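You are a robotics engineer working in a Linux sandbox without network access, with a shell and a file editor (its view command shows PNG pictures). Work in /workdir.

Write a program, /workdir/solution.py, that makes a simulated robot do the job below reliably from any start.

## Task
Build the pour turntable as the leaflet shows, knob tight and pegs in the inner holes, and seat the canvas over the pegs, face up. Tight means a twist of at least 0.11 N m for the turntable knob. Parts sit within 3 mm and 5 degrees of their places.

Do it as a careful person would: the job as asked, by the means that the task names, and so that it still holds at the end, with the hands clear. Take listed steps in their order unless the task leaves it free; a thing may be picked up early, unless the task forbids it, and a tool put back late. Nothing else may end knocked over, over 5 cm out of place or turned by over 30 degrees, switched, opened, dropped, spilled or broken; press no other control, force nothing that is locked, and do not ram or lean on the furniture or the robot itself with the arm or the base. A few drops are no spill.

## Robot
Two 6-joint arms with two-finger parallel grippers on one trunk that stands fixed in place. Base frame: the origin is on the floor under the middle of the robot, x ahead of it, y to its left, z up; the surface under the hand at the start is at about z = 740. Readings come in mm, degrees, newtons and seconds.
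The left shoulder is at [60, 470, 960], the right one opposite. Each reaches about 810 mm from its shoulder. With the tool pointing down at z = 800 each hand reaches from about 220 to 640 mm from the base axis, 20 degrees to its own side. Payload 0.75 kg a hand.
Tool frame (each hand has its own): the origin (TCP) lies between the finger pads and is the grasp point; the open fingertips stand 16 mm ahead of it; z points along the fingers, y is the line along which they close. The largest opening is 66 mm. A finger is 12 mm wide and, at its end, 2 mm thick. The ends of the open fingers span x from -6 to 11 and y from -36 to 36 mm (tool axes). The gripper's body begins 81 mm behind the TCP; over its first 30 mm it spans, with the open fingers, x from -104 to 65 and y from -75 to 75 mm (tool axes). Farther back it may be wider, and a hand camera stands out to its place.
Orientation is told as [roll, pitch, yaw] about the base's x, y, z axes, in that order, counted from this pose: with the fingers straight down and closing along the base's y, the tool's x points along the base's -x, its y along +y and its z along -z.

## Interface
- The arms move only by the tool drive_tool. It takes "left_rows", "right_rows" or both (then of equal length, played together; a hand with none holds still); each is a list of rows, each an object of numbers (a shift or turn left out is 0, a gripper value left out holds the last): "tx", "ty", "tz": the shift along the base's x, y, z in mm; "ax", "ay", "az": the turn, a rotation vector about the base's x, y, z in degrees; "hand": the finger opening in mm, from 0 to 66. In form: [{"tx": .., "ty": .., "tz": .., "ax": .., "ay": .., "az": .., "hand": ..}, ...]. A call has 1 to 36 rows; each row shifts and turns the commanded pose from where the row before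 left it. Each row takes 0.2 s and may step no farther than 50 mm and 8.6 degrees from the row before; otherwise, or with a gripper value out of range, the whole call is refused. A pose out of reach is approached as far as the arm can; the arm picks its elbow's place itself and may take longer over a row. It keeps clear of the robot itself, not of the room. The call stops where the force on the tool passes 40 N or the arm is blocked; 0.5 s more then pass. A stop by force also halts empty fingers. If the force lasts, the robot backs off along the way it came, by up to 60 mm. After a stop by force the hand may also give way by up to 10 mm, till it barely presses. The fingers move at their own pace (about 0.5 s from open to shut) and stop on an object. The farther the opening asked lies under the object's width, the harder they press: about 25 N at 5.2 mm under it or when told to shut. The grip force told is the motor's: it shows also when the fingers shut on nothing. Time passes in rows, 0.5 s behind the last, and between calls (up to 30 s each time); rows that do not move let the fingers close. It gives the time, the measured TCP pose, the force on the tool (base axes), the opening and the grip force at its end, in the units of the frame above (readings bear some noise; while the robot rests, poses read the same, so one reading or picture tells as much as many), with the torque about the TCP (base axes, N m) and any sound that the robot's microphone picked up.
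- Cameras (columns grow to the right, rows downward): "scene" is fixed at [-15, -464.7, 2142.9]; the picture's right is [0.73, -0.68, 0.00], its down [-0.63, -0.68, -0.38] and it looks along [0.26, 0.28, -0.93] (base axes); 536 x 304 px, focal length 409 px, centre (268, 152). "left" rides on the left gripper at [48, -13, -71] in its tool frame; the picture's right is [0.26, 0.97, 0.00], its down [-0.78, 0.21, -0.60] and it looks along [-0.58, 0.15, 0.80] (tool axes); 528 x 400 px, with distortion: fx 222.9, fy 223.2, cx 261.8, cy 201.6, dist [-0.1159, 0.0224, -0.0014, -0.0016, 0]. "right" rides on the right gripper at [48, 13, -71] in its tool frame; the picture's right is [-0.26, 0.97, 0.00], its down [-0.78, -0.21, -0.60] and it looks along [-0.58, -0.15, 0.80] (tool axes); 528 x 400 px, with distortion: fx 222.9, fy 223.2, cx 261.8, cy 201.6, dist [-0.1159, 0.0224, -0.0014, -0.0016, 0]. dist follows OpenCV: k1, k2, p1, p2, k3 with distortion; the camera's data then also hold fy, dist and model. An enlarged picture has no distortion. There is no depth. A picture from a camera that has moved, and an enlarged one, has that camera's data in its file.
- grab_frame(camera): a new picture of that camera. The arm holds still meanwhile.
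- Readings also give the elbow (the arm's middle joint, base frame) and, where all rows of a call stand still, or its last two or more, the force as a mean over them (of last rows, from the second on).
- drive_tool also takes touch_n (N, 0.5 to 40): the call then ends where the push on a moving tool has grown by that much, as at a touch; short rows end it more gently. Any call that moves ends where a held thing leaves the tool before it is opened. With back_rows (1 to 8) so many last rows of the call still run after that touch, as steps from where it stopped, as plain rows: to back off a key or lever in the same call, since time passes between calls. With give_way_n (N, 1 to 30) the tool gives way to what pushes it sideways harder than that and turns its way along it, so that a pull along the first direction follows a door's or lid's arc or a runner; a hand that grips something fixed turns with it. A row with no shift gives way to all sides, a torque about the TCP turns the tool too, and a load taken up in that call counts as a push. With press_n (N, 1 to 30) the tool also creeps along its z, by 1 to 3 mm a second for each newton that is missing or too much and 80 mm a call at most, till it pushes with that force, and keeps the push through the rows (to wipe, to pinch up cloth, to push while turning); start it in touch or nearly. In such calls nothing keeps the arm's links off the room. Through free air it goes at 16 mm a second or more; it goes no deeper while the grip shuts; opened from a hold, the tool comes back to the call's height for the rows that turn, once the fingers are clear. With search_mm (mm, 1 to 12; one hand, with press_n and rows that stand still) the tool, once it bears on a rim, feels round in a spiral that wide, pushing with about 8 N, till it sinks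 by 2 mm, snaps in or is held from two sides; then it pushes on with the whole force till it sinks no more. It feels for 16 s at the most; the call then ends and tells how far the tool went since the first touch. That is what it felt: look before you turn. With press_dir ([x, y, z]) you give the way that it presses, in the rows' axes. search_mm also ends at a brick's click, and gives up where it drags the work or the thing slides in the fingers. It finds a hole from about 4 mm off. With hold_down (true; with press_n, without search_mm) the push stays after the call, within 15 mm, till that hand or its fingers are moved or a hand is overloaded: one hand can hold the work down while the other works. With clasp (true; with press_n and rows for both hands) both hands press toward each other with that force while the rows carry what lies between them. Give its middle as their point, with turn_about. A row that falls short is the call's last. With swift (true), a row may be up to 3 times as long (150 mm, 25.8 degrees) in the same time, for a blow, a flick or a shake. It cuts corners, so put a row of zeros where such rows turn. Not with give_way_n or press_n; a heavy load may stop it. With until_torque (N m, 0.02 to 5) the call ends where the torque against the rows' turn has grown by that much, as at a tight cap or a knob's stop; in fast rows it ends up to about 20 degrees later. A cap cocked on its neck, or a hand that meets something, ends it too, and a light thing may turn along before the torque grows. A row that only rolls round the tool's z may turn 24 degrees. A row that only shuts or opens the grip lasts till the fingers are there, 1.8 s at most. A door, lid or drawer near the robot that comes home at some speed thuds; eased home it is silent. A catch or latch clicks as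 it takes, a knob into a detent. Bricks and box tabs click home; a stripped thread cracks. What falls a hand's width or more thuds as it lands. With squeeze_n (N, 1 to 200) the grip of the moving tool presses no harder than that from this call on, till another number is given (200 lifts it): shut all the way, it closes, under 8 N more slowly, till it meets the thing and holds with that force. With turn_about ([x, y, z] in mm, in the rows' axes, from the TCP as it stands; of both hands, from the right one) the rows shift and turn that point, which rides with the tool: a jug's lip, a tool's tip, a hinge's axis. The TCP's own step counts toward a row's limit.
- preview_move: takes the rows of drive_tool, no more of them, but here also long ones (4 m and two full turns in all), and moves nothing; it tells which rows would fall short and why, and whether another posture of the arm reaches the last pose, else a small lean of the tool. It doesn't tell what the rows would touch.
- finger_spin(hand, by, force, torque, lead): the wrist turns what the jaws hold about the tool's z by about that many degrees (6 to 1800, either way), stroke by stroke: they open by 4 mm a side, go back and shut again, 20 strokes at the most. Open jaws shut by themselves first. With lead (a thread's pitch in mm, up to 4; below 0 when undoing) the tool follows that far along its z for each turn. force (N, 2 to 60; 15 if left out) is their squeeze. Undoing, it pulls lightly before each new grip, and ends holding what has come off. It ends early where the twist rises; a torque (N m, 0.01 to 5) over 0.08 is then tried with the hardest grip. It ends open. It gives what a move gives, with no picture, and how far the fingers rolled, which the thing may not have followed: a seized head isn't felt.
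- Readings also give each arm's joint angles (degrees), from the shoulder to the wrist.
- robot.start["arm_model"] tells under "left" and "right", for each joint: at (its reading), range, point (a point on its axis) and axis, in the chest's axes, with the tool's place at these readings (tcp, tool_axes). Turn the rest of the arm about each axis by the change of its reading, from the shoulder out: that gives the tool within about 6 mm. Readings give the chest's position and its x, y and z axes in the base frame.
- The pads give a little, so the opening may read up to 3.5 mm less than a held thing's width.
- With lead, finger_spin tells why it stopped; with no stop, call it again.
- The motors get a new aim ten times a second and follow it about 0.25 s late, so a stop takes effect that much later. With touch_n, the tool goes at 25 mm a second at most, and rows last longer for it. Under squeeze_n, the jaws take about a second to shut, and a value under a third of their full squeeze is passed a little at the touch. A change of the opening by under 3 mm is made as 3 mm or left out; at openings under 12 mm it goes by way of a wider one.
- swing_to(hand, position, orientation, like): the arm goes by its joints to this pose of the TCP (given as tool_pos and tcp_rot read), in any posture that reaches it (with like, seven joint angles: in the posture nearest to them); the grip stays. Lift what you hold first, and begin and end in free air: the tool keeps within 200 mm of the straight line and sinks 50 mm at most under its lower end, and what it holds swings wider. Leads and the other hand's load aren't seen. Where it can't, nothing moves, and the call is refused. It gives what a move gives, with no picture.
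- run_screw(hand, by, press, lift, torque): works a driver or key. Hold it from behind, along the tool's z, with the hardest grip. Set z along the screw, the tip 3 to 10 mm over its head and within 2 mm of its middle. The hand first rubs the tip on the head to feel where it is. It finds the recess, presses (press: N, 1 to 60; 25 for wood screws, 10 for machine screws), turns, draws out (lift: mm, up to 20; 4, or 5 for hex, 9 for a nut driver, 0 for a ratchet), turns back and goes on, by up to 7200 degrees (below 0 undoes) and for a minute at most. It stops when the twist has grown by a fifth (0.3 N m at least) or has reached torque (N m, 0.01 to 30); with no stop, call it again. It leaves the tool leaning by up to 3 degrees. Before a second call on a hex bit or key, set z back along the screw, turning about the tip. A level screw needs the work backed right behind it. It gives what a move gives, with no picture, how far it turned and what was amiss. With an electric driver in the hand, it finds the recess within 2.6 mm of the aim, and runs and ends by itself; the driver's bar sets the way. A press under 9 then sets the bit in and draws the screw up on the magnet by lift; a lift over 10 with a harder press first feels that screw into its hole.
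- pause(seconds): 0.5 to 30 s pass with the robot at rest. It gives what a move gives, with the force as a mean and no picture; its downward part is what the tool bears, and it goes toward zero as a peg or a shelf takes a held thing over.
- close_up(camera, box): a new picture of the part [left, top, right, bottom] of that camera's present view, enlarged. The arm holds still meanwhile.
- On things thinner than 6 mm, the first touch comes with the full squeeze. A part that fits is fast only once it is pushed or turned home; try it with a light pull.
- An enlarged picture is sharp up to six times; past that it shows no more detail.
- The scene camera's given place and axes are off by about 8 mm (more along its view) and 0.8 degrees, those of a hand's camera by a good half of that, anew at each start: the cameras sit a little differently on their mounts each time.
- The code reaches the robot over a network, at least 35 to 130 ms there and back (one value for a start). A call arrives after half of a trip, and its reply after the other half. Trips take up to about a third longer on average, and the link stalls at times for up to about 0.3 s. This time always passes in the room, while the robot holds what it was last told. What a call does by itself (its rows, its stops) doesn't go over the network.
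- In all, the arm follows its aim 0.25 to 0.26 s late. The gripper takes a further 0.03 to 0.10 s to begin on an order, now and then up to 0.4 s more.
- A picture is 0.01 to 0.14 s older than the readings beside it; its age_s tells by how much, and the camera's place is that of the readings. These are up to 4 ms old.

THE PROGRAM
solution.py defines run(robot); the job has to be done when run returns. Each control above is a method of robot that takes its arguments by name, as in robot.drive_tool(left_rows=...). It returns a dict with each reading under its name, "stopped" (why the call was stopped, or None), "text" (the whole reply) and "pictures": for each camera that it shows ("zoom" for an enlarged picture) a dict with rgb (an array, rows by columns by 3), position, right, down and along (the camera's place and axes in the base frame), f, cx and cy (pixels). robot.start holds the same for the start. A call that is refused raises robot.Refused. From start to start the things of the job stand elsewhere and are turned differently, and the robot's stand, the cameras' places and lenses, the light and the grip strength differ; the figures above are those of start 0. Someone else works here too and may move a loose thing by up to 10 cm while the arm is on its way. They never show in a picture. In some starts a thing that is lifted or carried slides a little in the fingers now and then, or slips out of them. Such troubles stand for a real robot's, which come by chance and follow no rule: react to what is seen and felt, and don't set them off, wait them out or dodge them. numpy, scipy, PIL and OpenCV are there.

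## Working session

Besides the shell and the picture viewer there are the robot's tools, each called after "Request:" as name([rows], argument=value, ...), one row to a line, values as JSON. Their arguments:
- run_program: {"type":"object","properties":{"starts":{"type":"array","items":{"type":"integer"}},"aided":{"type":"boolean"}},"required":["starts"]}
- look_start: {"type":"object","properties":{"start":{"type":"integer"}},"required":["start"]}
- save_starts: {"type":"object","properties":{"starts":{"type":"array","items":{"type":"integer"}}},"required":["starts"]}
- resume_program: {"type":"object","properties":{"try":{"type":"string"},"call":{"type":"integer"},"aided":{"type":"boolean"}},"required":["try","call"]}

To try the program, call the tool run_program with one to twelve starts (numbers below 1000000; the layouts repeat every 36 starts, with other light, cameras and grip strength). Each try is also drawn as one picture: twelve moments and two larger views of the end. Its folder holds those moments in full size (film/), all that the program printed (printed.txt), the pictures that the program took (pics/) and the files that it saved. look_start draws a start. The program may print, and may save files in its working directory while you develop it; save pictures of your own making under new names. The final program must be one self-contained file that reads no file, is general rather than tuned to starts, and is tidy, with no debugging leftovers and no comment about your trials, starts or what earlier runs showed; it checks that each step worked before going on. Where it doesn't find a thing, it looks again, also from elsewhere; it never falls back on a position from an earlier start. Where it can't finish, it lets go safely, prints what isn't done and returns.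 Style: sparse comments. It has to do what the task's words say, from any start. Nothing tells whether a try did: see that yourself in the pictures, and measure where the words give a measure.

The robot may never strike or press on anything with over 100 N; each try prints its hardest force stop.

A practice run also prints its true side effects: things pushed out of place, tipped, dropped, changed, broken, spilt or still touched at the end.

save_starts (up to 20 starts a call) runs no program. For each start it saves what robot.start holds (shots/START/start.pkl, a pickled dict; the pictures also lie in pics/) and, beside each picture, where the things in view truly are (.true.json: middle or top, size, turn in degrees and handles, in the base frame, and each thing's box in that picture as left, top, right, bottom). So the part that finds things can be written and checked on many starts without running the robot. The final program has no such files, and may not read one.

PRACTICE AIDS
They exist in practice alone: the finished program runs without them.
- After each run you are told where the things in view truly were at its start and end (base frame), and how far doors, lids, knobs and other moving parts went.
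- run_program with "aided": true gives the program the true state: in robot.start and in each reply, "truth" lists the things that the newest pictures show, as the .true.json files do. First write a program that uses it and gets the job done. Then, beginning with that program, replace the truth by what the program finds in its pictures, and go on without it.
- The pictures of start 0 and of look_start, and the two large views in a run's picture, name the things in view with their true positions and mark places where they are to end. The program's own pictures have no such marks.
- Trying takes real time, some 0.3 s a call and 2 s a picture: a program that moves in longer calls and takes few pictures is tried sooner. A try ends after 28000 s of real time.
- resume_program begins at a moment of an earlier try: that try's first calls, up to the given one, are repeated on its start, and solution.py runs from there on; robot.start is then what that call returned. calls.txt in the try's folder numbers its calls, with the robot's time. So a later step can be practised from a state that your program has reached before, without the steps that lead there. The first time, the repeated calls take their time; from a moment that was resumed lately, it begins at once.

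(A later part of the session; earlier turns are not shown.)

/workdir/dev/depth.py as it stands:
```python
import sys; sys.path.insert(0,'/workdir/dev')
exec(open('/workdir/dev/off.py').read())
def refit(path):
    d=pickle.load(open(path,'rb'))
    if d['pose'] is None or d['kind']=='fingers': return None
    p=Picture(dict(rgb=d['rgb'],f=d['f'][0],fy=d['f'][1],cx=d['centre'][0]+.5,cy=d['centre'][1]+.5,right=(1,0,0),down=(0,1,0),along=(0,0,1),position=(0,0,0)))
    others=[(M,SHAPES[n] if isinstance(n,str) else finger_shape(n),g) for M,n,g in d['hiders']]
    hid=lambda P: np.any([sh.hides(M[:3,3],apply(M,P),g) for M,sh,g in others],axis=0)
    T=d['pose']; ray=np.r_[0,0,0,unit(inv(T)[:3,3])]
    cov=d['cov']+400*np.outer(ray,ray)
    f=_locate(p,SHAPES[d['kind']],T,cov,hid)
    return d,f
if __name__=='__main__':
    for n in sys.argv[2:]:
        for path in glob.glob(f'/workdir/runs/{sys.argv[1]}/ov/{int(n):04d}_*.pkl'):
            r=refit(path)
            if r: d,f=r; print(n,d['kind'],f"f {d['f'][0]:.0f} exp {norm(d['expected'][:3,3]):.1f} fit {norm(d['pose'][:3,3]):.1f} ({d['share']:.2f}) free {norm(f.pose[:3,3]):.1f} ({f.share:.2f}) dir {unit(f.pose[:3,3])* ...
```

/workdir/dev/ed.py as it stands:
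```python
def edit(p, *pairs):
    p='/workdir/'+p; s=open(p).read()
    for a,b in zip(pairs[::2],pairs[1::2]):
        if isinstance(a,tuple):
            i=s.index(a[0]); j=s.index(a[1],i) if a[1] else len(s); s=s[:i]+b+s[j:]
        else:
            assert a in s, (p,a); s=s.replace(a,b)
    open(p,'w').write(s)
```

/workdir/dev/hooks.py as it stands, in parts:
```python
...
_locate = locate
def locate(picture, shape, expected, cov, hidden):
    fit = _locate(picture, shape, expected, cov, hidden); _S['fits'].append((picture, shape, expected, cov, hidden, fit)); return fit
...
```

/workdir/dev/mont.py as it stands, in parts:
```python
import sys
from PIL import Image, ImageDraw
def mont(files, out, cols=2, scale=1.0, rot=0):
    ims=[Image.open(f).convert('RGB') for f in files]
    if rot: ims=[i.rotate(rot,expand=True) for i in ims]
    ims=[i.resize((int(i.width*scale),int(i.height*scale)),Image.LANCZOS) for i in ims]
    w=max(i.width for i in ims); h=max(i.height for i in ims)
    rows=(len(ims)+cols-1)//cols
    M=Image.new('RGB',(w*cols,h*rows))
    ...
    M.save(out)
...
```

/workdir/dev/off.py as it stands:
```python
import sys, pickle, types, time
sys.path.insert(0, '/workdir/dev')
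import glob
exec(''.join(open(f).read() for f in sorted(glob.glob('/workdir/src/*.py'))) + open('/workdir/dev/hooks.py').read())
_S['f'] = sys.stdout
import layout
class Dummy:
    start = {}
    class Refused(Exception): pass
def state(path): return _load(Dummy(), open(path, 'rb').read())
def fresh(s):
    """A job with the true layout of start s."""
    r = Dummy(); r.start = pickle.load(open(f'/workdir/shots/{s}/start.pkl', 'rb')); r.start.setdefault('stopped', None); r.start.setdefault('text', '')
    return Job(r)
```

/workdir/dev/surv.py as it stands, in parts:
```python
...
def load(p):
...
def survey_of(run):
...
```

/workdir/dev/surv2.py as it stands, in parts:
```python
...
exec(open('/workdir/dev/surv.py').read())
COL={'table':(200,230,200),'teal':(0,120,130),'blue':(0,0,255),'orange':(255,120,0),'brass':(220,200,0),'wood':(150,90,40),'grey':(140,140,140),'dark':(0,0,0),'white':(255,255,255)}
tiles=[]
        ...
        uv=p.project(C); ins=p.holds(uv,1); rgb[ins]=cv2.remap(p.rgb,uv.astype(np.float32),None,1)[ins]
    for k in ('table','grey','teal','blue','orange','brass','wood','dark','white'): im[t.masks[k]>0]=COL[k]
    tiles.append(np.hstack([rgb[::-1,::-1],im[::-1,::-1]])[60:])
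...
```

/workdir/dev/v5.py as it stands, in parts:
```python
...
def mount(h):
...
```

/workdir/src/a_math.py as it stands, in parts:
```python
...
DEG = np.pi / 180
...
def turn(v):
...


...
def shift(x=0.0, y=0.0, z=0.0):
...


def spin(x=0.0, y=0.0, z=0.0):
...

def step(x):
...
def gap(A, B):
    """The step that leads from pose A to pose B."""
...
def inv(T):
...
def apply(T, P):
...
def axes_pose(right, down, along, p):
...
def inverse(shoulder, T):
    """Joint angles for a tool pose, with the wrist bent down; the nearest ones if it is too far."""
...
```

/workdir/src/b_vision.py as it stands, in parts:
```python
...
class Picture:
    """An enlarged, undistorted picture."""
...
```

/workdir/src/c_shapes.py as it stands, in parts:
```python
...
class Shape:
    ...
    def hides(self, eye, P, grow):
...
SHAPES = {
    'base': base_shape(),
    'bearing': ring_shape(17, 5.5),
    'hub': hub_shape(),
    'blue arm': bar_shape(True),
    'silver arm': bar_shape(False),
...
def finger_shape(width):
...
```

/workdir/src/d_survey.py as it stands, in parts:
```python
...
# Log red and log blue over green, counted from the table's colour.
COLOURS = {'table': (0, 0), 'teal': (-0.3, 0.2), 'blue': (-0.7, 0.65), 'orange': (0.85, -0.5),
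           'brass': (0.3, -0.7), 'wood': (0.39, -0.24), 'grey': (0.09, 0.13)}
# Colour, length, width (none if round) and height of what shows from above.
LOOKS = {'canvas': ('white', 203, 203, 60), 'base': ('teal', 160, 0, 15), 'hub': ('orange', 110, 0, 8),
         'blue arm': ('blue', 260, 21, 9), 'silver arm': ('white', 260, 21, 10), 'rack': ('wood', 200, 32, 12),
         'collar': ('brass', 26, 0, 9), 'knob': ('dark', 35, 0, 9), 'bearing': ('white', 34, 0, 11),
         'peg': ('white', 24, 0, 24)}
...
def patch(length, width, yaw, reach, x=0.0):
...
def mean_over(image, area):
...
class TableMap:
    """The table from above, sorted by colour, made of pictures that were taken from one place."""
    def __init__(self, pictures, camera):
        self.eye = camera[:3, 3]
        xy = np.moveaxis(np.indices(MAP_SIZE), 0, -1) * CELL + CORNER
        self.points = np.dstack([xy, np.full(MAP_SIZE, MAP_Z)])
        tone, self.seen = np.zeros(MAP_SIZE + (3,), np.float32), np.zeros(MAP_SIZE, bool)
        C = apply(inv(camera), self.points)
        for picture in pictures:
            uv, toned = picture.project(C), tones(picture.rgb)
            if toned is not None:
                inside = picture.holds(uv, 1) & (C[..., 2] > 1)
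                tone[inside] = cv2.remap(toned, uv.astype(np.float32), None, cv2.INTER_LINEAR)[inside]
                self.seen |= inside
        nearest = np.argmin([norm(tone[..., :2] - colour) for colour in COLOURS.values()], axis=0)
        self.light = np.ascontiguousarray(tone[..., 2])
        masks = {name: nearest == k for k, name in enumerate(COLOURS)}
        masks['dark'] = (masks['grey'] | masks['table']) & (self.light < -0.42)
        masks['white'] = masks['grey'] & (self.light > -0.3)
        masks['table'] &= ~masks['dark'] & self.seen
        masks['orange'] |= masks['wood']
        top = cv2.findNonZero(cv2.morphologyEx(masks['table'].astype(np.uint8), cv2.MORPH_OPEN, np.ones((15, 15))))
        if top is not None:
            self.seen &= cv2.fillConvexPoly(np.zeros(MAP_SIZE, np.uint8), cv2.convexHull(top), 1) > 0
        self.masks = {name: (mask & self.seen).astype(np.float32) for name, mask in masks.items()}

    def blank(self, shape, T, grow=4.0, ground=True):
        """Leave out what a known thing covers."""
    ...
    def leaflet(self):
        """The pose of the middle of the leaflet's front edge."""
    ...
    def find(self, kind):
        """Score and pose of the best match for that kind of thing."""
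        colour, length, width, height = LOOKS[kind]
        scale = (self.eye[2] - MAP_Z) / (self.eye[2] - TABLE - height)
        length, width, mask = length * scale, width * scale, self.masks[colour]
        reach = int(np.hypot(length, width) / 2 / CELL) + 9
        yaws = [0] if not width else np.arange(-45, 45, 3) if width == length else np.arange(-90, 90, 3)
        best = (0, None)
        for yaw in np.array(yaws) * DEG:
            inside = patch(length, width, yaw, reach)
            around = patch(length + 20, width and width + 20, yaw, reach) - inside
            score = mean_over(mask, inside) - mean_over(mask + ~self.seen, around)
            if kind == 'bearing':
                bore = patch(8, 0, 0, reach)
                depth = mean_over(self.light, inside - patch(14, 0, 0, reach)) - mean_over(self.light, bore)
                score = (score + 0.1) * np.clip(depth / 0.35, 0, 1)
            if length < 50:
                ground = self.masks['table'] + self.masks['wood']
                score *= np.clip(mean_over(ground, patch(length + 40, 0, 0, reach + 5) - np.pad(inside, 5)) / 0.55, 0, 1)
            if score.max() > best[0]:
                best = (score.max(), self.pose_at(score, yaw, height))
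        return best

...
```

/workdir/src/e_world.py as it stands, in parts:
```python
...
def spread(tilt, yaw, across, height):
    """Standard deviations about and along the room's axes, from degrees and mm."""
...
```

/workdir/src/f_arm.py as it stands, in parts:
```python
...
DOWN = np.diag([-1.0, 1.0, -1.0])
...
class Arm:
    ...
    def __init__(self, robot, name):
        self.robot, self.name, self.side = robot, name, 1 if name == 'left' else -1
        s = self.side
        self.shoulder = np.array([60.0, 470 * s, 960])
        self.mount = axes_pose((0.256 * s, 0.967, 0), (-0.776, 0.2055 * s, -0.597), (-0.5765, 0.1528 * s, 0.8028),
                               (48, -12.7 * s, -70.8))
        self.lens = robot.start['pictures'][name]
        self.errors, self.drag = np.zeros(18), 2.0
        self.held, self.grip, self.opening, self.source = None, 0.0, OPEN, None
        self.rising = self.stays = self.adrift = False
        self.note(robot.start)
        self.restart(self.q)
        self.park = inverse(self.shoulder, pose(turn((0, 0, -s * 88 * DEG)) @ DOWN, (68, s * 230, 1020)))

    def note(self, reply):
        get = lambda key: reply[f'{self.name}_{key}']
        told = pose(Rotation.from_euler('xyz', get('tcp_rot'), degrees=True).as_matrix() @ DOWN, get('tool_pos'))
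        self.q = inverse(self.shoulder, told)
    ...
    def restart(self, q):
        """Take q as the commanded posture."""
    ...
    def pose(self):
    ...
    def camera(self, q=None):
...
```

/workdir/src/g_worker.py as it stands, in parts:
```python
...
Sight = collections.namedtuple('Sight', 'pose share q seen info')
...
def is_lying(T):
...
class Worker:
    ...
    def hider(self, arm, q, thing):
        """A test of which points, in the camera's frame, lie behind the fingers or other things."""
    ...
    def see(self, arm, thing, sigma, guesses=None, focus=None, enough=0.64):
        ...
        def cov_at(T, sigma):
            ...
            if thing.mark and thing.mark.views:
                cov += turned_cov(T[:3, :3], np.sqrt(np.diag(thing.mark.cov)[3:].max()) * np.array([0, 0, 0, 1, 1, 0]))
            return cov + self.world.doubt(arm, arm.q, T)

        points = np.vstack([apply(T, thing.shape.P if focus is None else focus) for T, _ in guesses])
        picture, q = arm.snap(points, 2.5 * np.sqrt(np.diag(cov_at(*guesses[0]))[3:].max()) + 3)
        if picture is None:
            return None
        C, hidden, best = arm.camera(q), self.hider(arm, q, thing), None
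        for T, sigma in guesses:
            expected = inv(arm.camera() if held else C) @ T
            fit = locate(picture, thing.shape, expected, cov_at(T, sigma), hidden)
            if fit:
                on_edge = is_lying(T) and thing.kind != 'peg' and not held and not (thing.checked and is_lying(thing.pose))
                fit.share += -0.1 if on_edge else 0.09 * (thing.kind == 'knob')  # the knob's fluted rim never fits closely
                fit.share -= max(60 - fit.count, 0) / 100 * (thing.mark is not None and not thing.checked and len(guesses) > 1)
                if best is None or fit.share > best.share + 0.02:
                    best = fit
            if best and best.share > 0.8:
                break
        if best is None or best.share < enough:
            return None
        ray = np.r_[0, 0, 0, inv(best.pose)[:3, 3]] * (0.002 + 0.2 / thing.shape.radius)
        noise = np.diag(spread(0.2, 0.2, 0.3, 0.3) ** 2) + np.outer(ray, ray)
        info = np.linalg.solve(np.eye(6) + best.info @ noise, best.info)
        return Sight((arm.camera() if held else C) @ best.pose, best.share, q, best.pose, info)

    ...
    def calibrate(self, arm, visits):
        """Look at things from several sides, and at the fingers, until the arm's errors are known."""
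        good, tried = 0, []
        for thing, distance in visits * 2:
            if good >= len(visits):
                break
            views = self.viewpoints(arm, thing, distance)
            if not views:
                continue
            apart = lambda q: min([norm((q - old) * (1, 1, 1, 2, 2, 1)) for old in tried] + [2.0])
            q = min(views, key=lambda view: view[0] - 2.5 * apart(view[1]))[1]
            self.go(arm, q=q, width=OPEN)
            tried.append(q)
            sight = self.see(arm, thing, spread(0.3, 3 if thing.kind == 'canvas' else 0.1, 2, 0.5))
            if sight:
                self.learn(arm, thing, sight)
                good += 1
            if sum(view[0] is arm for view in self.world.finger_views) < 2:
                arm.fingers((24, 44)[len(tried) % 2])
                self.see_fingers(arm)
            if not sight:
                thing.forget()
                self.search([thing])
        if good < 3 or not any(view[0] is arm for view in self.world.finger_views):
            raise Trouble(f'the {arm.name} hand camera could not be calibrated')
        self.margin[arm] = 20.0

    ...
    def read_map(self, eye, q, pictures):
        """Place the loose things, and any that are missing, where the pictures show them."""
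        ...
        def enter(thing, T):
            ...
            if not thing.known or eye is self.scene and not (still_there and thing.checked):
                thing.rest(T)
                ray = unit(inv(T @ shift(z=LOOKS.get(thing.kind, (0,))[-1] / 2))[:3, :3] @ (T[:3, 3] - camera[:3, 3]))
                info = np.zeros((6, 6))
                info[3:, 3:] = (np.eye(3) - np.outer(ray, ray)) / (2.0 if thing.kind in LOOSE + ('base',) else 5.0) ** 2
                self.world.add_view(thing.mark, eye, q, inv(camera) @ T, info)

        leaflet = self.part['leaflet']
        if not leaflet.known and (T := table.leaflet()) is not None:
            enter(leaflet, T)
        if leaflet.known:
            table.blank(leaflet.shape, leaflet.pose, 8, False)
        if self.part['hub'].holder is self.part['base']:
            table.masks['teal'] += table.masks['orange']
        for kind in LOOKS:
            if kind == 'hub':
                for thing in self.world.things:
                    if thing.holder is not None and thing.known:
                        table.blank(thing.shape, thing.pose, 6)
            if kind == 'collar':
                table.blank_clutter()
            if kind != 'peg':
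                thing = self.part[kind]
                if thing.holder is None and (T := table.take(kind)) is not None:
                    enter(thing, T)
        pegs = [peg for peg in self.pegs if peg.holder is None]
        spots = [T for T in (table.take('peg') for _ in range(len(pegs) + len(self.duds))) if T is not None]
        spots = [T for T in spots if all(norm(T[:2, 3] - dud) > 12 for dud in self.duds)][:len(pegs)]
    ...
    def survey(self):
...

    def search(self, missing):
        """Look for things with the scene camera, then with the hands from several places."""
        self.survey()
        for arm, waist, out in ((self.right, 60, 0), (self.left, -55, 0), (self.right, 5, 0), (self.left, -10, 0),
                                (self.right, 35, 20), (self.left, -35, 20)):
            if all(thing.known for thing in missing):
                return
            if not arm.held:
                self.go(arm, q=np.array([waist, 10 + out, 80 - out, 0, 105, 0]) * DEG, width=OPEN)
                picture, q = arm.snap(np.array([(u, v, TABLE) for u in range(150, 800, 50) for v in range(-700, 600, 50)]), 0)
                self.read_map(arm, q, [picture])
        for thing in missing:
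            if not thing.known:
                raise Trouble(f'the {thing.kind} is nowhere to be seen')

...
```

```bash
cd /workdir && grep -h PROUD runs/035_*/log.txt | cut -c1-70; grep -n "set_peg\|peg" runs/035_start57/log.txt | tail -60 | cut -c1-170 | grep -v "learn\|plan\|inspect"; cat src/j_canvas.py
```

```text
 567   PROUD -0.1 [1.2 0.6 1.5] 1.8
 627   PROUD 0.8 [-0.  -0.1  0.7] 1.1
 707   PROUD 0.5 [0.  0.2 0.6] 1.2
 790   PROUD -2.4 [ 0.4 -5.1 -0.4] 0.9
 535   PROUD -0.0 [1.7 0.4 1.9] 2.3
 596   PROUD 0.6 [-1.1  0.3  1.3] 2.6
 656   PROUD 0.2 [-1.2 -0.1  1.1] 1.7
 732   PROUD 0.3 [-0.8  0.2  1.2] 3.4
 521   PROUD 1.4 [0.  0.4 1.7] 2.1
 624   PROUD 0.8 [0.1 1.  1.2] 2.6
 686   PROUD 0.7 [-0.3 -0.   1.1] 0.6
 745   PROUD 1.6 [-0.1  0.1  1.8] 2.1
 525   PROUD -0.0 [0.5 0.  0.5] 1.9
 635   PROUD 0.9 [-0.1 -1.7  1.5] 2.8
 697   PROUD -0.4 [1.6 0.1 1.1] 0.3
 754   PROUD 0.8 [0.2 0.1 1.1] 2.1
 721   PROUD 2.1 [-0.1 -0.2  2.4] 2.4
 782   PROUD 1.1 [-0.  -0.5  1.4] 1.9
 844   PROUD -0.3 [-2.  -1.1  2.7] 1.4
 908   PROUD -1.9 [ 0.2 -6.8  0.1] 1.2
167: 524   see l peg share 0.93 n 88 d 147 off 3.0 err [5.3 3.6 0.8] tilt 1.9/2
170: 525  set_peg 
172: 528    see l peg share 0.94 n 116 d 160 off 2.2 err [5.1 3.1 1. ] tilt 89.9/90
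174: 529    see l peg no fit FAILED
189: 529   move_aside peg
191: 531    see l peg share 0.95 n 107 d 127 off 0.5 err [5.3 3.2 0. ] tilt 89.9/90
195: 546    see l peg share 0.94 n 59 d 76 off 1.6 err [ 5.1  2.9 -0.8] tilt 89.5/90 moved [-0.5  0.1 -0.   0.1 -0.   1.6]
196: 548    see l peg share 0.93 n 59 d 76 off 0.2 err [3.4 4.6 0.1] tilt 89.8/90 moved [-0.1 -0.2  0.1  0.1 -0.2  0.1]
199: 564    see l peg share 0.81 n 108 d 168 off 11.7 err [3.7 4.2 0.5] tilt 89.7/90
202: 567   see l peg share 0.82 n 107 d 148 off 2.0 err [4.3 2.4 1.2] tilt 90.1/90
206: 582   see l peg share 0.77 n 80 d 97 off 0.7 FAILED
207: 583   see l peg share 0.82 n 80 d 96 off 0.5 err [ 4.8  2.1 -0.2] tilt 90.2/90 moved [-0.1  0.1  0.   0.1 -0.5  0.1]
209: 588   see l peg share 0.76 n 80 d 97 off 0.5 FAILED
210: 589   see l peg share 0.77 n 78 d 97 off 0.7 err [ 6.7  4.1 -2.3] tilt 0.3/179 moved [-0.7 -0.4 -0.1  0.2 -0.7 -0.1]
213: 631   see l peg share 0.82 n 46 d 98 off 1.2 err [ 8.4  2.8 -3.5] tilt 3.6/179 moved [ 5.6  0.6  0.2  0.1  0.  -1.1]
214: 634   see l peg share 0.83 n 68 d 143 off 6.2 err [ 6.1  4.7 -2.3] tilt 2.8/177
217: 635  set_peg 
219: 638    see l peg share 0.92 n 80 d 174 off 2.9 err [ 5.8  2.1 -0.3] tilt 0.7/0
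222: 641   see r peg share 0.88 n 105 d 165 off 4.2 err [6.2 5.9 2.4] tilt 0.4/0
226: 655   see r peg share 0.89 n 67 d 104 off 2.6 err [7.  5.8 2.5] tilt 0.7/0 moved [-0.8  0.5 -0.1 -0.5 -1.9  1.7]
228: 660   see r peg share 0.89 n 68 d 104 off 0.3 err [6.9 4.1 1.2] tilt 0.5/1 moved [ 0.6 -0.2 -0.  -0.1  0.   0.3]
231: 693   see r peg share 0.93 n 43 d 103 off 1.1 err [6.7 4.  0.8] tilt 3.3/3 moved [-3.9  1.  -0.  -0.2 -1.   0.3]
232: 696   see r peg share 0.89 n 81 d 140 off 3.0 err [6.1 4.4 0.6] tilt 0.3/1
235: 697  set_peg 
237: 700    see r peg share 0.85 n 107 d 177 off 4.1 err [5.7 5.5 0.9] tilt 0.4/0
240: 702   see r peg share 0.90 n 108 d 165 off 0.9 err [5.7 5.8 0.8] tilt 0.3/0
244: 718   see r peg share 0.88 n 62 d 110 off 0.6 err [5.5 5.6 0.7] tilt 0.9/0 moved [ 0.7  0.3  0.  -0.3  0.3  0.5]
246: 722   see r peg share 0.92 n 61 d 110 off 0.5 err [6.3 3.7 1.5] tilt 0.1/0 moved [-0.3 -0.1 -0.  -0.   0.1  0.5]
249: 750   see r peg share 0.93 n 42 d 109 off 0.6 err [5.4 3.9 1.7] tilt 0.2/1 moved [ 0.2  0.1  0.  -0.3  0.4  0.3]
250: 753   see r peg share 0.92 n 107 d 151 off 1.0 err [6.5 4.1 1.9] tilt 2.1/2


# ---------------------------------------------------------------- the canvas

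# The pegs' shoulders over the arms' undersides; the canvas's height on its way; how far the fingers reach under it.
PEG_TOP, CARRY, BITE = 36.0, 140.0, 32.0
PINS = np.array([(s, t, 0) for s, t in SIGNS]) * INNER_HOLE / np.sqrt(2)
EdgeHold = collections.namedtuple('EdgeHold', 'cost side roll pitch home goal')


def edge_grip(side, roll, pitch=0, under=None):
    """The tool's pose, from the canvas, at the middle of an edge: shut, or open with a finger so far under the edge."""
    edge = spin(z=side * DEG) @ shift(x=-101.5, z=8.5 if under is None else -under)
    lower_finger = shift(x=0 if under is None else -OPEN / 2)
    return edge @ pose(facing(0, (pitch - 90) * DEG)) @ lower_finger @ spin(z=roll * DEG) @ shift(x=-PAD, z=BITE - 16)


def carried(T):
    return shift(*T[:2, 3], TABLE + CARRY) @ spin(z=yaw_of(T))


def is_seated(T, goal, within):
    off = apply(inv(goal) @ T, PINS)
    return np.abs(off[:, 2]).max() < within and norm(off.mean(0)[:2]) < within


class Job(Builder):
    """The left hand carries the canvas by an edge while the right hand's camera watches from above."""

    edge = None

    def canvas_plan(self):
        """The best EdgeHold for carrying the canvas level from where it is onto the pegs."""
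        canvas, arm, best = self.part['canvas'], self.left, EdgeHold(25, *[None] * 5)
        bodies = self.world.bodies([canvas])
        for side, roll, pitch in itertools.product(range(0, 360, 90), (-90, 90), (14, 20)):
            tool, grip = canvas.pose @ edge_grip(side, roll, pitch, 4), edge_grip(side, roll)
            cost = self.effort(arm, tool, bodies, OPEN, 70, 0) + (pitch - 14) / 4
            for quarter in range(4) if cost < best.cost else ():
                goal = self.part['blue arm'].pose @ shift(z=PEG_TOP) @ spin(z=(45 + 90 * quarter) * DEG)
                way = between(carried(canvas.pose) @ grip, carried(goal) @ grip, 9)
                joints = np.array([arm.joints(T) for T in [tool] + way])
                total = (cost + max(map(arm.strain, joints)) + self.effort(arm, goal @ grip, bodies, OPEN, 3, 30)
                         + self.effort(arm, goal @ edge_grip(side, roll, 14, 12), bodies, OPEN, 60, 0))
                if (total < best.cost and np.abs(np.diff(joints, axis=0)).max() < 50 * DEG
                        and min(self.room(arm, T, bodies, 20, 17, (canvas.shape, inv(grip))) for T in way) > 10):
                    best = EdgeHold(total, side, roll, pitch, canvas.pose, goal)
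        return None if best.goal is None else best

    def line_up(self):
        """Turn the cross until the canvas can be brought onto it."""
        for _ in range(4):
            edge, angle = self.best_turn(self.canvas_plan, (0, 10, -10, 20, -20, 30, -30, 40, -40))
            if edge is None:
                break
            if not angle:
                return edge
            self.turn_table(angle)
        raise Trouble('there is no way to carry the canvas to the pegs')

    def lift_canvas(self):
        canvas, arm, edge = self.part['canvas'], self.left, self.edge
        opened, grip = edge_grip(edge.side, edge.roll, edge.pitch, 4), edge_grip(edge.side, edge.roll)
        for back in (110, 60):
            self.go(arm, canvas.pose @ opened @ shift(z=-back), width=OPEN)
            sight = self.see(arm, canvas, spread(1, 1, 2, 2))
            if sight is None or norm(gap(canvas.pose, sight.pose)[3:]) > 15:
                canvas.checked = False
                raise Trouble('the canvas is no longer where it was')
            if canvas.mark:
                self.learn(arm, canvas, sight)
        T = sight.pose @ opened
        if arm.creep(T, PINCH, T[:3, 2], pace=4) > 5 or not 9 < arm.fingers(0) < 20:
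            self.release(arm, OPEN, 70)
            canvas.checked = False
            raise Trouble('the fingers did not get hold of the canvas')
        canvas.fix(arm, inv(grip))
        arm.held, arm.grip = canvas, 12
        self.carry(sight.pose, 5)

    def carry(self, T, pace=8):
        """Take the canvas to the height for carrying, above pose T."""
        arm = self.left
        moved = arm.straight(carried(T) @ inv(arm.held.local), pace)
        self.check_grip(arm)
        if not moved:
            raise Trouble(f'the left hand was stopped: {arm.stopped}')

    def watch_canvas(self):
        canvas = self.part['canvas']
        for slack in (1, 3):
            if sight := self.see(self.right, canvas, spread(2, 2, 3, 4) * slack):
                canvas.local = inv(canvas.holder.pose) @ sight.pose
                return sight.pose
        raise Trouble('the canvas cannot be made out')

    def measure_seat(self):
        """The canvas's place on the pegs, as the right hand's camera has it."""
        sights = [self.see(self.right, self.part[kind], spread(1, 3, 1.5, 0.6)) for kind in ('blue arm', 'silver arm')]
        if not all(sights):
            self.part['base'].checked = False
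            raise Trouble('the turntable is no longer as it was')
        yaw = yaw_of(self.edge.goal)
        yaw += np.mean([wrap(yaw_of(sight.pose) - yaw - np.pi / 4, np.pi / 2) for sight in sights])
        return shift(*np.mean([apply(sight.pose, (0, 0, PEG_TOP)) for sight in sights], axis=0)) @ spin(z=yaw)

    def lower_canvas(self, goal):
        canvas, arm = self.part['canvas'], self.left
        for offset in ((0, 0), (1.5, 1.5), (-1.5, -1.5), (1.5, -1.5), (-1.5, 1.5)):
            self.carry(goal)
            for height in (22, 13, -2):
                self.watch_canvas()
                arm.creep(shift(*offset, height) @ goal @ inv(canvas.local), canvas.local[:3, 3], guided=9 * (height < 0), pace=2)
                self.check_grip(arm)
            if is_seated(self.watch_canvas(), goal, 3.5):
                return
        raise Trouble('the canvas does not go down over the pegs')

    def seat_canvas(self):
        canvas, bar, arm = self.part['canvas'], self.part['blue arm'], self.left
        if not self.is_on(canvas):
            if not self.part['base'].checked:
                self.find_turntable(self.right)
            self.inspect(canvas)
            self.edge = self.line_up()
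        self.go_view(self.right, bar, 290, slant=10)
        self.right.stays = True
        self.lift_canvas()
        self.carry(self.edge.home)
        goal = self.measure_seat()
        self.lower_canvas(goal)
        canvas.fix(bar, inv(bar.pose) @ canvas.pose)
        arm.held = None
        arm.fingers(OPEN)
        arm.straight(canvas.pose @ edge_grip(self.edge.side, self.edge.roll, 14, 12), 5)
        arm.straight(arm.tool(arm.want) @ shift(z=-60))
        if not is_seated(self.watch_canvas(), goal, 3):
            raise Trouble('the canvas does not lie flat on the pegs')

    def lay_canvas_back(self):
        canvas, arm, edge = self.part['canvas'], self.left, self.edge
        self.carry(canvas.pose)
        self.carry(edge.home)
        arm.straight(edge.home @ edge_grip(edge.side, edge.roll, edge.pitch, 4), 3)
        canvas.rest(edge.home)
        self.release(arm, OPEN, 70)

    def empty_hands(self):
        """Put down whatever a step that went wrong has left in the hands."""
        for arm in self.arms:
            thing = arm.held
            if thing is self.part['canvas']:
                self.lay_canvas_back()
            elif thing:
                bodies, spots = self.world.bodies(), self.free_spots(thing, [arm])
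                costs = [cost + self.effort(arm, T @ inv(thing.local), bodies, arm.opening, 30, 45) for cost, T in spots]
                fits = min(costs, default=np.inf) < np.inf
                self.set_down(arm, spots[np.argmin(costs)][1] if fits else arm.source @ thing.local)
        self.right.stays = False

    def attempt(self, step, tries):
        """Repeat a step until it has worked."""
        for left in reversed(range(tries)):
            try:
                self.empty_hands()
                return step()
            except (Trouble, self.robot.Refused, np.linalg.LinAlgError) as trouble:
                if not left:
                    raise
                print(f'Trying again: {trouble}.')
                self.left.adrift = self.right.adrift = True

    def steps(self):
        return ([('looking the table over', self.prepare, 3), ('placing the base', self.place_base, 6),
                 ('laying the knob ready', self.lay_ready, 2)]
                + [(f'fitting the {kind}', functools.partial(self.stack, kind), 6) for kind in STACK if kind != 'knob']
                + [('tightening the knob', self.tighten, 6), ('setting the pegs', self.set_pegs, 12),
                   ('seating the canvas', self.seat_canvas, 6)])

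    def let_go(self, arm):
        """Lower what the hand holds until something bears it, and open the fingers."""
        if arm.held:
            arm.creep(shift(z=TABLE - arm.pose[2, 3]) @ arm.pose, PINCH, pace=4)
            self.release(arm, OPEN, 50)

    def finish(self):
        """Let go of everything and take the hands out of the way."""
        actions = [functools.partial(action, arm) for action in (self.let_go, self.go_park) for arm in self.arms]
        for action in [self.empty_hands] * 2 + actions:
                action()


def run(robot):
    job = Job(robot)
    steps = job.steps()
    try:
        while steps:
            job.attempt(*steps[0][1:])
            steps.pop(0)
        print('The turntable is built and the canvas is seated.')
    except Exception as trouble:
        print(f'Stopped: {trouble}. Not done: {", ".join(name for name, _, _ in steps)}.')
    job.finish()
```

```bash
cd /workdir && python dev/mont.py /tmp/m.png 3 0.7 runs/035_start57/ov/{0528,0546,0564,0567,0589,0634}_peg.jpg
```

```text
(no output)
```

View /tmp/m.png

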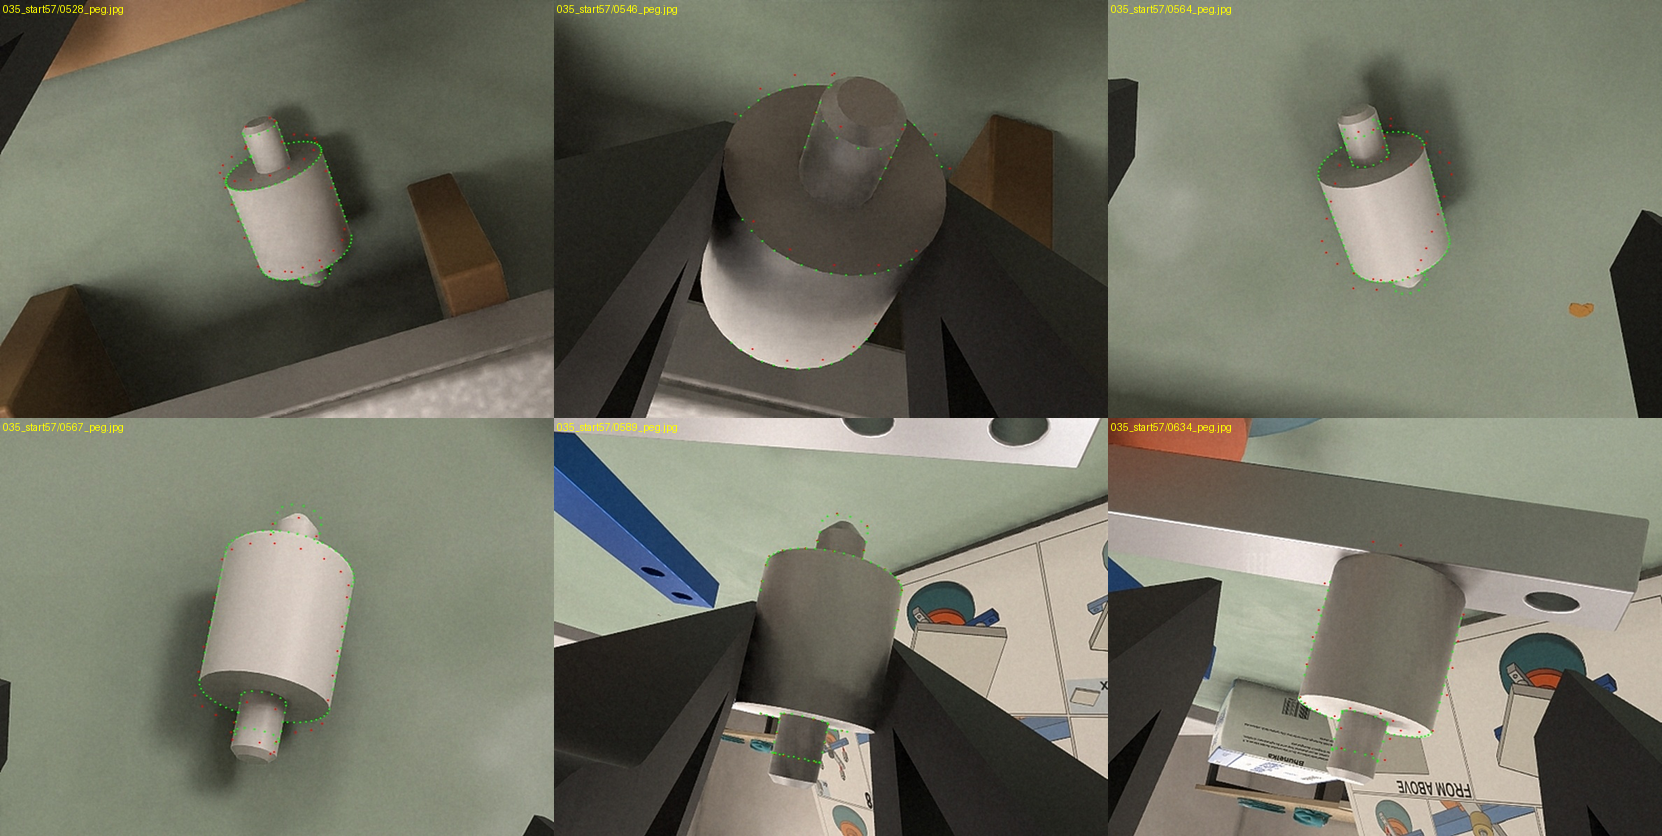

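```bash
cd /workdir && sed -n 1,94p src/c_shapes.py; cat > /tmp/flip.py <<'E'
import sys; sys.path.insert(0,'/workdir/dev'); __name__='x'
exec(open('/workdir/dev/depth.py').read())
import re
def both(path,shape):
    d=pickle.load(open(path,'rb'))
    p=Picture(dict(rgb=d['rgb'],f=d['f'][0],fy=d['f'][1],cx=d['centre'][0]+.5,cy=d['centre'][1]+.5,right=(1,0,0),down=(0,1,0),along=(0,0,1),position=(0,0,0)))
    others=[(M,SHAPES[n] if isinstance(n,str) else finger_shape(n),g) for M,n,g in d['hiders']]
    hid=lambda P: np.any([sh.hides(M[:3,3],apply(M,P),g) for M,sh,g in others],axis=0)
    cov=np.diag(spread(2,2,1.5,1.5)**2)
    return [getattr(_locate(p,shape,T,cov,hid),'share',0) for T in (d['pose'],d['pose']@shift(z=44.4)@spin(x=np.pi))]
if __name__=='x':
  for log in sorted(glob.glob('/workdir/runs/0[23]*/log.txt')):
    for l in open(log):
        m=re.match(r' *(\d+) +see . peg share (\S+) .* tilt (\S+)/90',l)
        if m:
            path=f'{log[:-7]}ov/{int(m[1]):04d}_peg.pkl'
            try: print(log.split('/')[-2],m[1],m[2],'held' if 'moved' in l else '',np.round(both(path,SHAPES['peg']),2).tolist())
            except Exception as e: pass
E
python /tmp/flip.py
```

```text
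# ---------------------------------------------------------------- shapes

class Solid:
    """A convex body."""

    def __init__(self, corners):
        self.corners = np.array(corners, float)
        planes = np.unique(ConvexHull(self.corners).equations.round(5), axis=0)
        self.normals, self.offsets = planes[:, :3].T, planes[:, 3]

    def distance(self, P):
        return (P @ self.normals + self.offsets).max(-1)

    def blocks(self, eye, P, grow):
        a, b = eye @ self.normals + self.offsets - grow, P @ self.normals + self.offsets - grow
        t = a / np.where(np.abs(a - b) < 1e-9, 1e-9, a - b)
        enter = np.where(a > 0, np.where(b < 0, t, 2), 0).max(1)
        return enter < np.where((a <= 0) & (b > 0), t, 1).min(1)


def circle(r, z, n, x=0.0, y=0.0):
    a = np.arange(n) * 2 * np.pi / n
    return np.c_[x + r * np.cos(a), y + r * np.sin(a), z + 0 * a], np.c_[-np.sin(a), np.cos(a), 0 * a]


def line(a, b, n):
    a, b = np.array(a, float), np.array(b, float)
    return a + (np.arange(n)[:, None] + 0.5) / n * (b - a), np.tile(unit(b - a), (n, 1))


def drum(r, z0, z1, top=None):
    n = 40 if r > 20 else 20
    return Solid(np.r_[circle(r, z0, n)[0], circle(top or r, z1, n)[0]])


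def block(x, y, z):
    return Solid(list(itertools.product(x, y, z)))


class Shape:
    """Solids, and edges: rings (r, z, points, fillet[, x, y]), flanks (r, z0, z1, points), lines (a, b, points)."""

    def __init__(self, solids, rings=(), flanks=(), lines=()):
        self.solids, self.flanks = solids, flanks
        edges = [circle(*ring[:3], *ring[4:]) for ring in rings] + [line(*ends) for ends in lines]
        edges = edges or [(solid.corners, solid.corners) for solid in solids]
        self.P, self.D = (np.vstack(part) for part in zip(*edges))
        self.fillet = np.zeros(len(self.P))
        fillets = [ring[3] for ring in rings for _ in range(ring[2])]
        self.fillet[:len(fillets)] = fillets
        self.cloud = np.vstack([self.P[::3]] + [solid.corners for solid in solids])
        self.radius, self.low, self.high = norm(self.cloud).max(), self.cloud.min(0), self.cloud.max(0)

    def hides(self, eye, P, grow):
        hidden = np.zeros(len(P), bool)
        for solid in self.solids:
            hidden |= solid.blocks(eye, P, grow)
        return hidden

    def edges_from(self, eye):
        """All edge points and their directions, and which of them show."""
        side = unit(np.cross(self.D, self.P - eye))
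        facing = (side * (unit(self.P * (1, 1, 0)) + np.sign(self.fillet)[:, None] * UP)).sum(1)
        edges = [(self.P + (np.abs(self.fillet) * np.sign(facing))[:, None] * side, self.D)]
        shows = [(self.fillet == 0) | (np.abs(facing) > 0.95)]
        distance, bearing = norm(eye[:2]), np.arctan2(eye[1], eye[0])
        for (r, z0, z1, n), way in itertools.product(self.flanks, (-1, 1)):
            a = bearing + way * np.arccos(min(r / distance, 1))
            edges.append(line((r * np.cos(a), r * np.sin(a), z0), (r * np.cos(a), r * np.sin(a), z1), n))
            shows.append(np.full(n, distance > 1.5 * r))
        P, D = (np.vstack(part) for part in zip(*edges))
        return P, D, np.concatenate(shows) & ~self.hides(eye, P, -0.25)

    def seen_from(self, eye):
        P, D, shows = self.edges_from(eye)
        return P[shows], D[shows]


def outline_of(corners, z, n):
    return [((*corners[i - 1], z), (*corners[i], z), n) for i in range(len(corners))]


SIGNS = ((1, 1), (1, -1), (-1, -1), (-1, 1))
TIP_TOP, INNER_HOLE, STEM, CANVAS_REST = 100.0, 92.8, 10.4, 45.0


def base_shape():
    return Shape([drum(79, 1, 18.8), drum(15, 10, 28.9), drum(5, 20, 91), drum(4, 88, 99)],
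                 rings=[(77, 16.7, 120, 3), (77, 4.7, 60, -3), (15, 28.9, 30, 0), (3, TIP_TOP, 16, 0), (5, 91, 16, 0)],
                 flanks=[(5, 30, 88, 18), (80, 5, 16, 2)])


027_start11 559 0.93  [0.93, 0.83]
029_start11 562 0.93  [0.93, 0.84]
029_start11 612 0.94  [0.94, 0.87]
029_start11 627 0.95 held [0.95, 0.9]
029_start11 645 0.92  [0.94, 0.88]
029_start11 647 0.91  [0.9, 0.83]
032_start16 534 0.82  [0.84, 0.91]
032_start16 536 0.81  [0.84, 0.9]
032_start2 602 0.90  [0.91, 0.81]
032_start2 666 0.91  [0.92, 0.85]
032_start2 897 0.92  [0.94, 0.86]
032_start2 899 0.90  [0.91, 0.86]
032_start2 916 0.85 held [0.86, 0.73]
032_start2 957 0.92  [0.94, 0.85]
032_start2 959 0.91  [0.92, 0.8]
032_start2 969 0.88  [0.94, 0.83]
032_start2 971 0.89  [0.9, 0.79]
032_start2 981 0.90  [0.93, 0.86]
032_start2 983 0.90  [0.91, 0.79]
032_start2 993 0.89  [0.94, 0.86]
032_start2 995 0.93  [0.93, 0.79]
032_start2 1005 0.94  [0.95, 0.86]
032_start2 1007 0.93  [0.93, 0.85]
032_start2 1019 0.91 held [0.92, 0.86]
032_start2 1062 0.92  [0.95, 0.86]
032_start2 1064 0.92  [0.92, 0.76]
032_start2 1083 0.89  [0.93, 0.85]
032_start2 1085 0.89  [0.9, 0.76]
032_start2 1137 0.92  [0.95, 0.84]
032_start2 1139 0.89  [0.9, 0.78]
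032_start2 1158 0.87  [0.92, 0.82]
032_start2 1160 0.91  [0.91, 0.76]
032_start2 1173 0.89 held [0.92, 0.82]
032_start22 568 0.87  [0.89, 0.84]
034_start58 543 0.93  [0.94, 0.89]
034_start58 545 0.95  [0.95, 0.87]
034_start58 561 0.97 held [0.98, 0.9]
034_start58 563 0.97 held [0.97, 0.87]
034_start58 579 0.91  [0.94, 0.87]
034_start58 581 0.94  [0.94, 0.84]
035_start47 524 0.92  [0.93, 0.85]
035_start47 526 0.88  [0.88, 0.8]
035_start47 544 0.87 held [0.88, 0.82]
035_start47 560 0.91  [0.94, 0.84]
035_start47 562 0.92  [0.92, 0.84]
035_start57 528 0.94  [0.94, 0.84]
035_start57 531 0.95  [0.95, 0.89]
035_start57 546 0.94 held [0.96, 0.85]
035_start57 548 0.93 held [0.93, 0.8]
035_start57 564 0.81  [0.86, 0.94]
035_start57 567 0.82  [0.83, 0.93]
035_start57 583 0.82 held [0.81, 0.92]
```

```bash
cd /workdir && cat > /tmp/e.py <<'E'
exec(open('/workdir/dev/ed.py').read())
edit('src/d_survey.py',
"""COLOURS = {'table': (0, 0), 'teal': (-0.3, 0.2), 'blue': (-0.7, 0.65), 'orange': (0.85, -0.5),
           'brass': (0.3, -0.7), 'wood': (0.39, -0.24), 'grey': (0.09, 0.13)}""",
"""COLOURS = {'table': (0, 0), 'blue': (-0.27, 0.19), 'orange': (0.85, -0.5), 'brass': (0.3, -0.7),
           'gleam': (0.06, -0.25), 'wood': (0.39, -0.24), 'grey': (0.09, 0.13)}""",
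"'base': ('teal', 160, 0, 15)", "'base': ('blue', 160, 0, 15)",
"""        masks['orange'] |= masks['wood']
""", """        masks['orange'] |= masks['wood']
        masks['brass'] |= masks['gleam'] & (self.light > -0.1)
""",
"""            if kind == 'bearing':
""", """            if 'arm' in kind:  # a part of it that does not show lies under something else
                score -= mean_over(self.masks['table'], patch(length - 8, width - 8, yaw, reach))
            if kind == 'bearing':
""")
edit('src/g_worker.py',
"""        if not leaflet.known and (T := table.leaflet()) is not None:
            enter(leaflet, T)
        if leaflet.known:
            table.blank(leaflet.shape, leaflet.pose, 8, False)
        if self.part['hub'].holder is self.part['base']:
            table.masks['teal'] += table.masks['orange']
        for kind in LOOKS:
            if kind == 'hub':
""", """        if leaflet.known:
            table.blank(leaflet.shape, leaflet.pose, 8, False)
        if self.part['hub'].holder is self.part['base']:
            table.masks['blue'] += table.masks['orange']
        for kind in LOOKS:
            if kind == 'hub':
                if not leaflet.known and (T := table.leaflet()) is not None:
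                    enter(leaflet, T)
                    table.blank(leaflet.shape, leaflet.pose, 8, False)
""",
"""        C, hidden, best = arm.camera(q), self.hider(arm, q, thing), None
        for T, sigma in guesses:
            expected = inv(arm.camera() if held else C) @ T
            fit = locate(picture, thing.shape, expected, cov_at(T, sigma), hidden)
""", """        C, hidden, best = arm.camera() if held else arm.camera(q), self.hider(arm, q, thing), None
        for T, sigma in guesses:
            fit = locate(picture, thing.shape, inv(C) @ T, cov_at(T, sigma), hidden)
""",
"""        ray = np.r_[0, 0, 0, inv(best.pose)[:3, 3]]""",
"""        if not held and is_lying(C @ best.pose) and thing.kind in ('peg', 'knob'):  # its two ends look much alike
            ends = (best.pose, best.pose @ shift(z=thing.shape.high[2] + 0.4) @ spin(x=np.pi))
            fits = [locate(picture, thing.shape, T, np.diag(spread(1.5, 1.5, 1.5, 1.5) ** 2), hidden) for T in ends]
            if all(fits) and fits[1].share > fits[0].share:
                best = fits[1]
        ray = np.r_[0, 0, 0, inv(best.pose)[:3, 3]]""",
"return Sight((arm.camera() if held else C) @ best.pose,", "return Sight(C @ best.pose,",
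'''    def search(self, missing):
        """Look for things with the scene camera, then with the hands from several places."""
        self.survey()
''', '''    def search(self, missing, by_hand=False):
        """Look for things with the scene camera, then with the hands from several places."""
        if not by_hand:
            self.survey()
''',
"""                self.search([thing])
            distance =""", """                self.search([thing], by_hand=attempt > 3)
            distance =""")
edit('src/f_arm.py',
"""        self.restart(self.q)
        self.park = inverse(self.shoulder, pose(turn((0, 0, -s * 88 * DEG)) @ DOWN, (68, s * 230, 1020)))
""", """        self.restart(self.q)
        told = axes_pose(*(self.lens[key] for key in ('right', 'down', 'along', 'position')))
        off = gap(self.mount, inv(self.aim) @ told)
        self.mount = self.mount @ step(off * (np.abs(off) > spread(0.4, 0.4, 1.3, 1.3)))  # less is the readings' noise
        self.park = inverse(self.shoulder, pose(turn((0, 0, -s * 106 * DEG)) @ DOWN, (-6, s * 239, 1020)))
""")
E
python /tmp/e.py && python dev/surv.py && python - <<'E'
import sys; sys.path.insert(0,'/workdir/dev')
exec(open('/workdir/dev/off.py').read())
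j=fresh(8); print(j.right.park/DEG, j.left.park/DEG, j.right.mount[:3,3], j.left.mount[:3,3])
E
```

```text
035_start86 13 leaf [670.  86.] unknown []
035_start8 12 leaf [654.  -4.] unknown [] silver arm:[-12. -12.] peg:[ 8. 17.] peg:[ 6. 13.]
035_start76 11 leaf [601. 161.] unknown ['blue arm', 'rack'] blue arm:MISSING
035_start57 12 leaf [ 714. -203.] unknown []
035_start51 12 leaf None unknown ['leaflet']
035_start47 13 leaf [ 613. -153.] unknown []
035_start36 13 leaf [ 596. -197.] unknown [] peg:[21. -4.] peg:[17. -1.] peg:[17. -1.] knob:[-11.  10.]
035_start20 13 leaf [ 579. -106.] unknown []
033_start7 12 leaf [675.  78.] unknown []
033_start58 12 leaf [700. -89.] unknown []
033_start50 13 leaf [628.  72.] unknown []
033_start40 11 leaf [573. 143.] unknown []
033_start38 12 leaf [ 744. -150.] unknown []
033_start3 12 leaf [736. -54.] unknown []
033_start21 12 leaf [ 710. -223.] unknown ['collar'] collar:MISSING
033_start19 12 leaf None unknown ['leaflet'] peg:[ 3. 20.] peg:[ 1. 15.] peg:[-44.  -7.] canvas:[ 255. -120.]
033_start15 12 leaf [ 791. -127.] unknown []
033_start12 12 leaf [ 806. -244.] unknown ['collar'] collar:MISSING
032_start4 11 leaf [582. 160.] unknown []
032_start22 12 leaf [652. -47.] unknown []
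032_start2 12 leaf [ 746. -145.] unknown []
032_start16 12 leaf [702.  13.] unknown []
032_start14 13 leaf [669.  92.] unknown []
032_start0 13 leaf [ 626. -198.] unknown []
027_start9 12 leaf [ 748. -131.] unknown []
027_start6 12 leaf [ 718. -109.] unknown []
027_start11 13 leaf [ 660. -133.] unknown []
025_start1 12 leaf [641.   6.] unknown []
021_start17 12 leaf [628. -39.] unknown []
013_start5 12 leaf [749. -29.] unknown []
013_start10 12 leaf [ 619. -104.] unknown []
[105.9 -22.  119.8   0.   82.2  -0.1] [-105.9  -22.   119.8    0.    82.2    0.1] [ 43.5  11.5 -64.6] [ 48.  -12.7 -70.8]
```

```bash
cd /workdir && sed -i "s/'teal':(0,120,130),//; s/'grey','teal','blue'/'grey','blue'/" dev/surv2.py && python dev/surv2.py 033_start19 033_start12 033_start21 && cat > /tmp/sc.py <<'E'
import sys
sys.argv=sys.argv[:1]; __name__='x'
exec(open('/workdir/dev/surv.py').read())
_find=TableMap.find
def f(s,k):
    r=_find(s,k); print(f'{k[:4]} {r[0]:.2f}',end=' '); return r
TableMap.find=f
for run in ('033_start19','033_start12','033_start21','035_start76','035_start8','035_start36'):
    s,job,pics=survey_of('/workdir/runs/'+run); job.read_map(job.scene,None,pics); print()
E
python /tmp/sc.py
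```

```text
canv 0.56 base 0.82 hub 0.75 blue 0.83 silv 0.77 rack 0.86 coll 0.81 knob 0.91 bear 0.94 peg 0.86 peg 0.86 peg 0.77 peg 0.75 
canv 0.89 base 0.93 hub 0.86 blue 0.82 silv 0.80 rack 0.90 coll 0.31 knob 0.93 bear 0.96 peg 0.93 peg 0.90 peg 0.87 peg 0.80 
canv 0.81 base 0.89 hub 0.83 blue 0.80 silv 0.79 rack 0.82 coll 0.29 knob 0.85 bear 0.91 peg 0.89 peg 0.88 peg 0.85 peg 0.80 
canv 0.73 base 0.82 hub 0.75 blue 0.37 silv 0.87 rack 0.09 coll 0.78 knob 0.84 bear 0.94 peg 0.91 peg 0.83 peg 0.80 peg 0.70 
canv 0.61 base 0.81 hub 0.77 blue 0.81 silv 0.80 rack 0.66 coll 0.83 knob 0.89 bear 0.94 peg 0.89 peg 0.85 peg 0.83 peg 0.83 
canv 0.95 base 0.97 hub 0.94 blue 0.79 silv 0.82 rack 0.72 coll 0.91 knob 0.89 bear 0.96 peg 0.89 peg 0.88 peg 0.85 peg 0.84 
```

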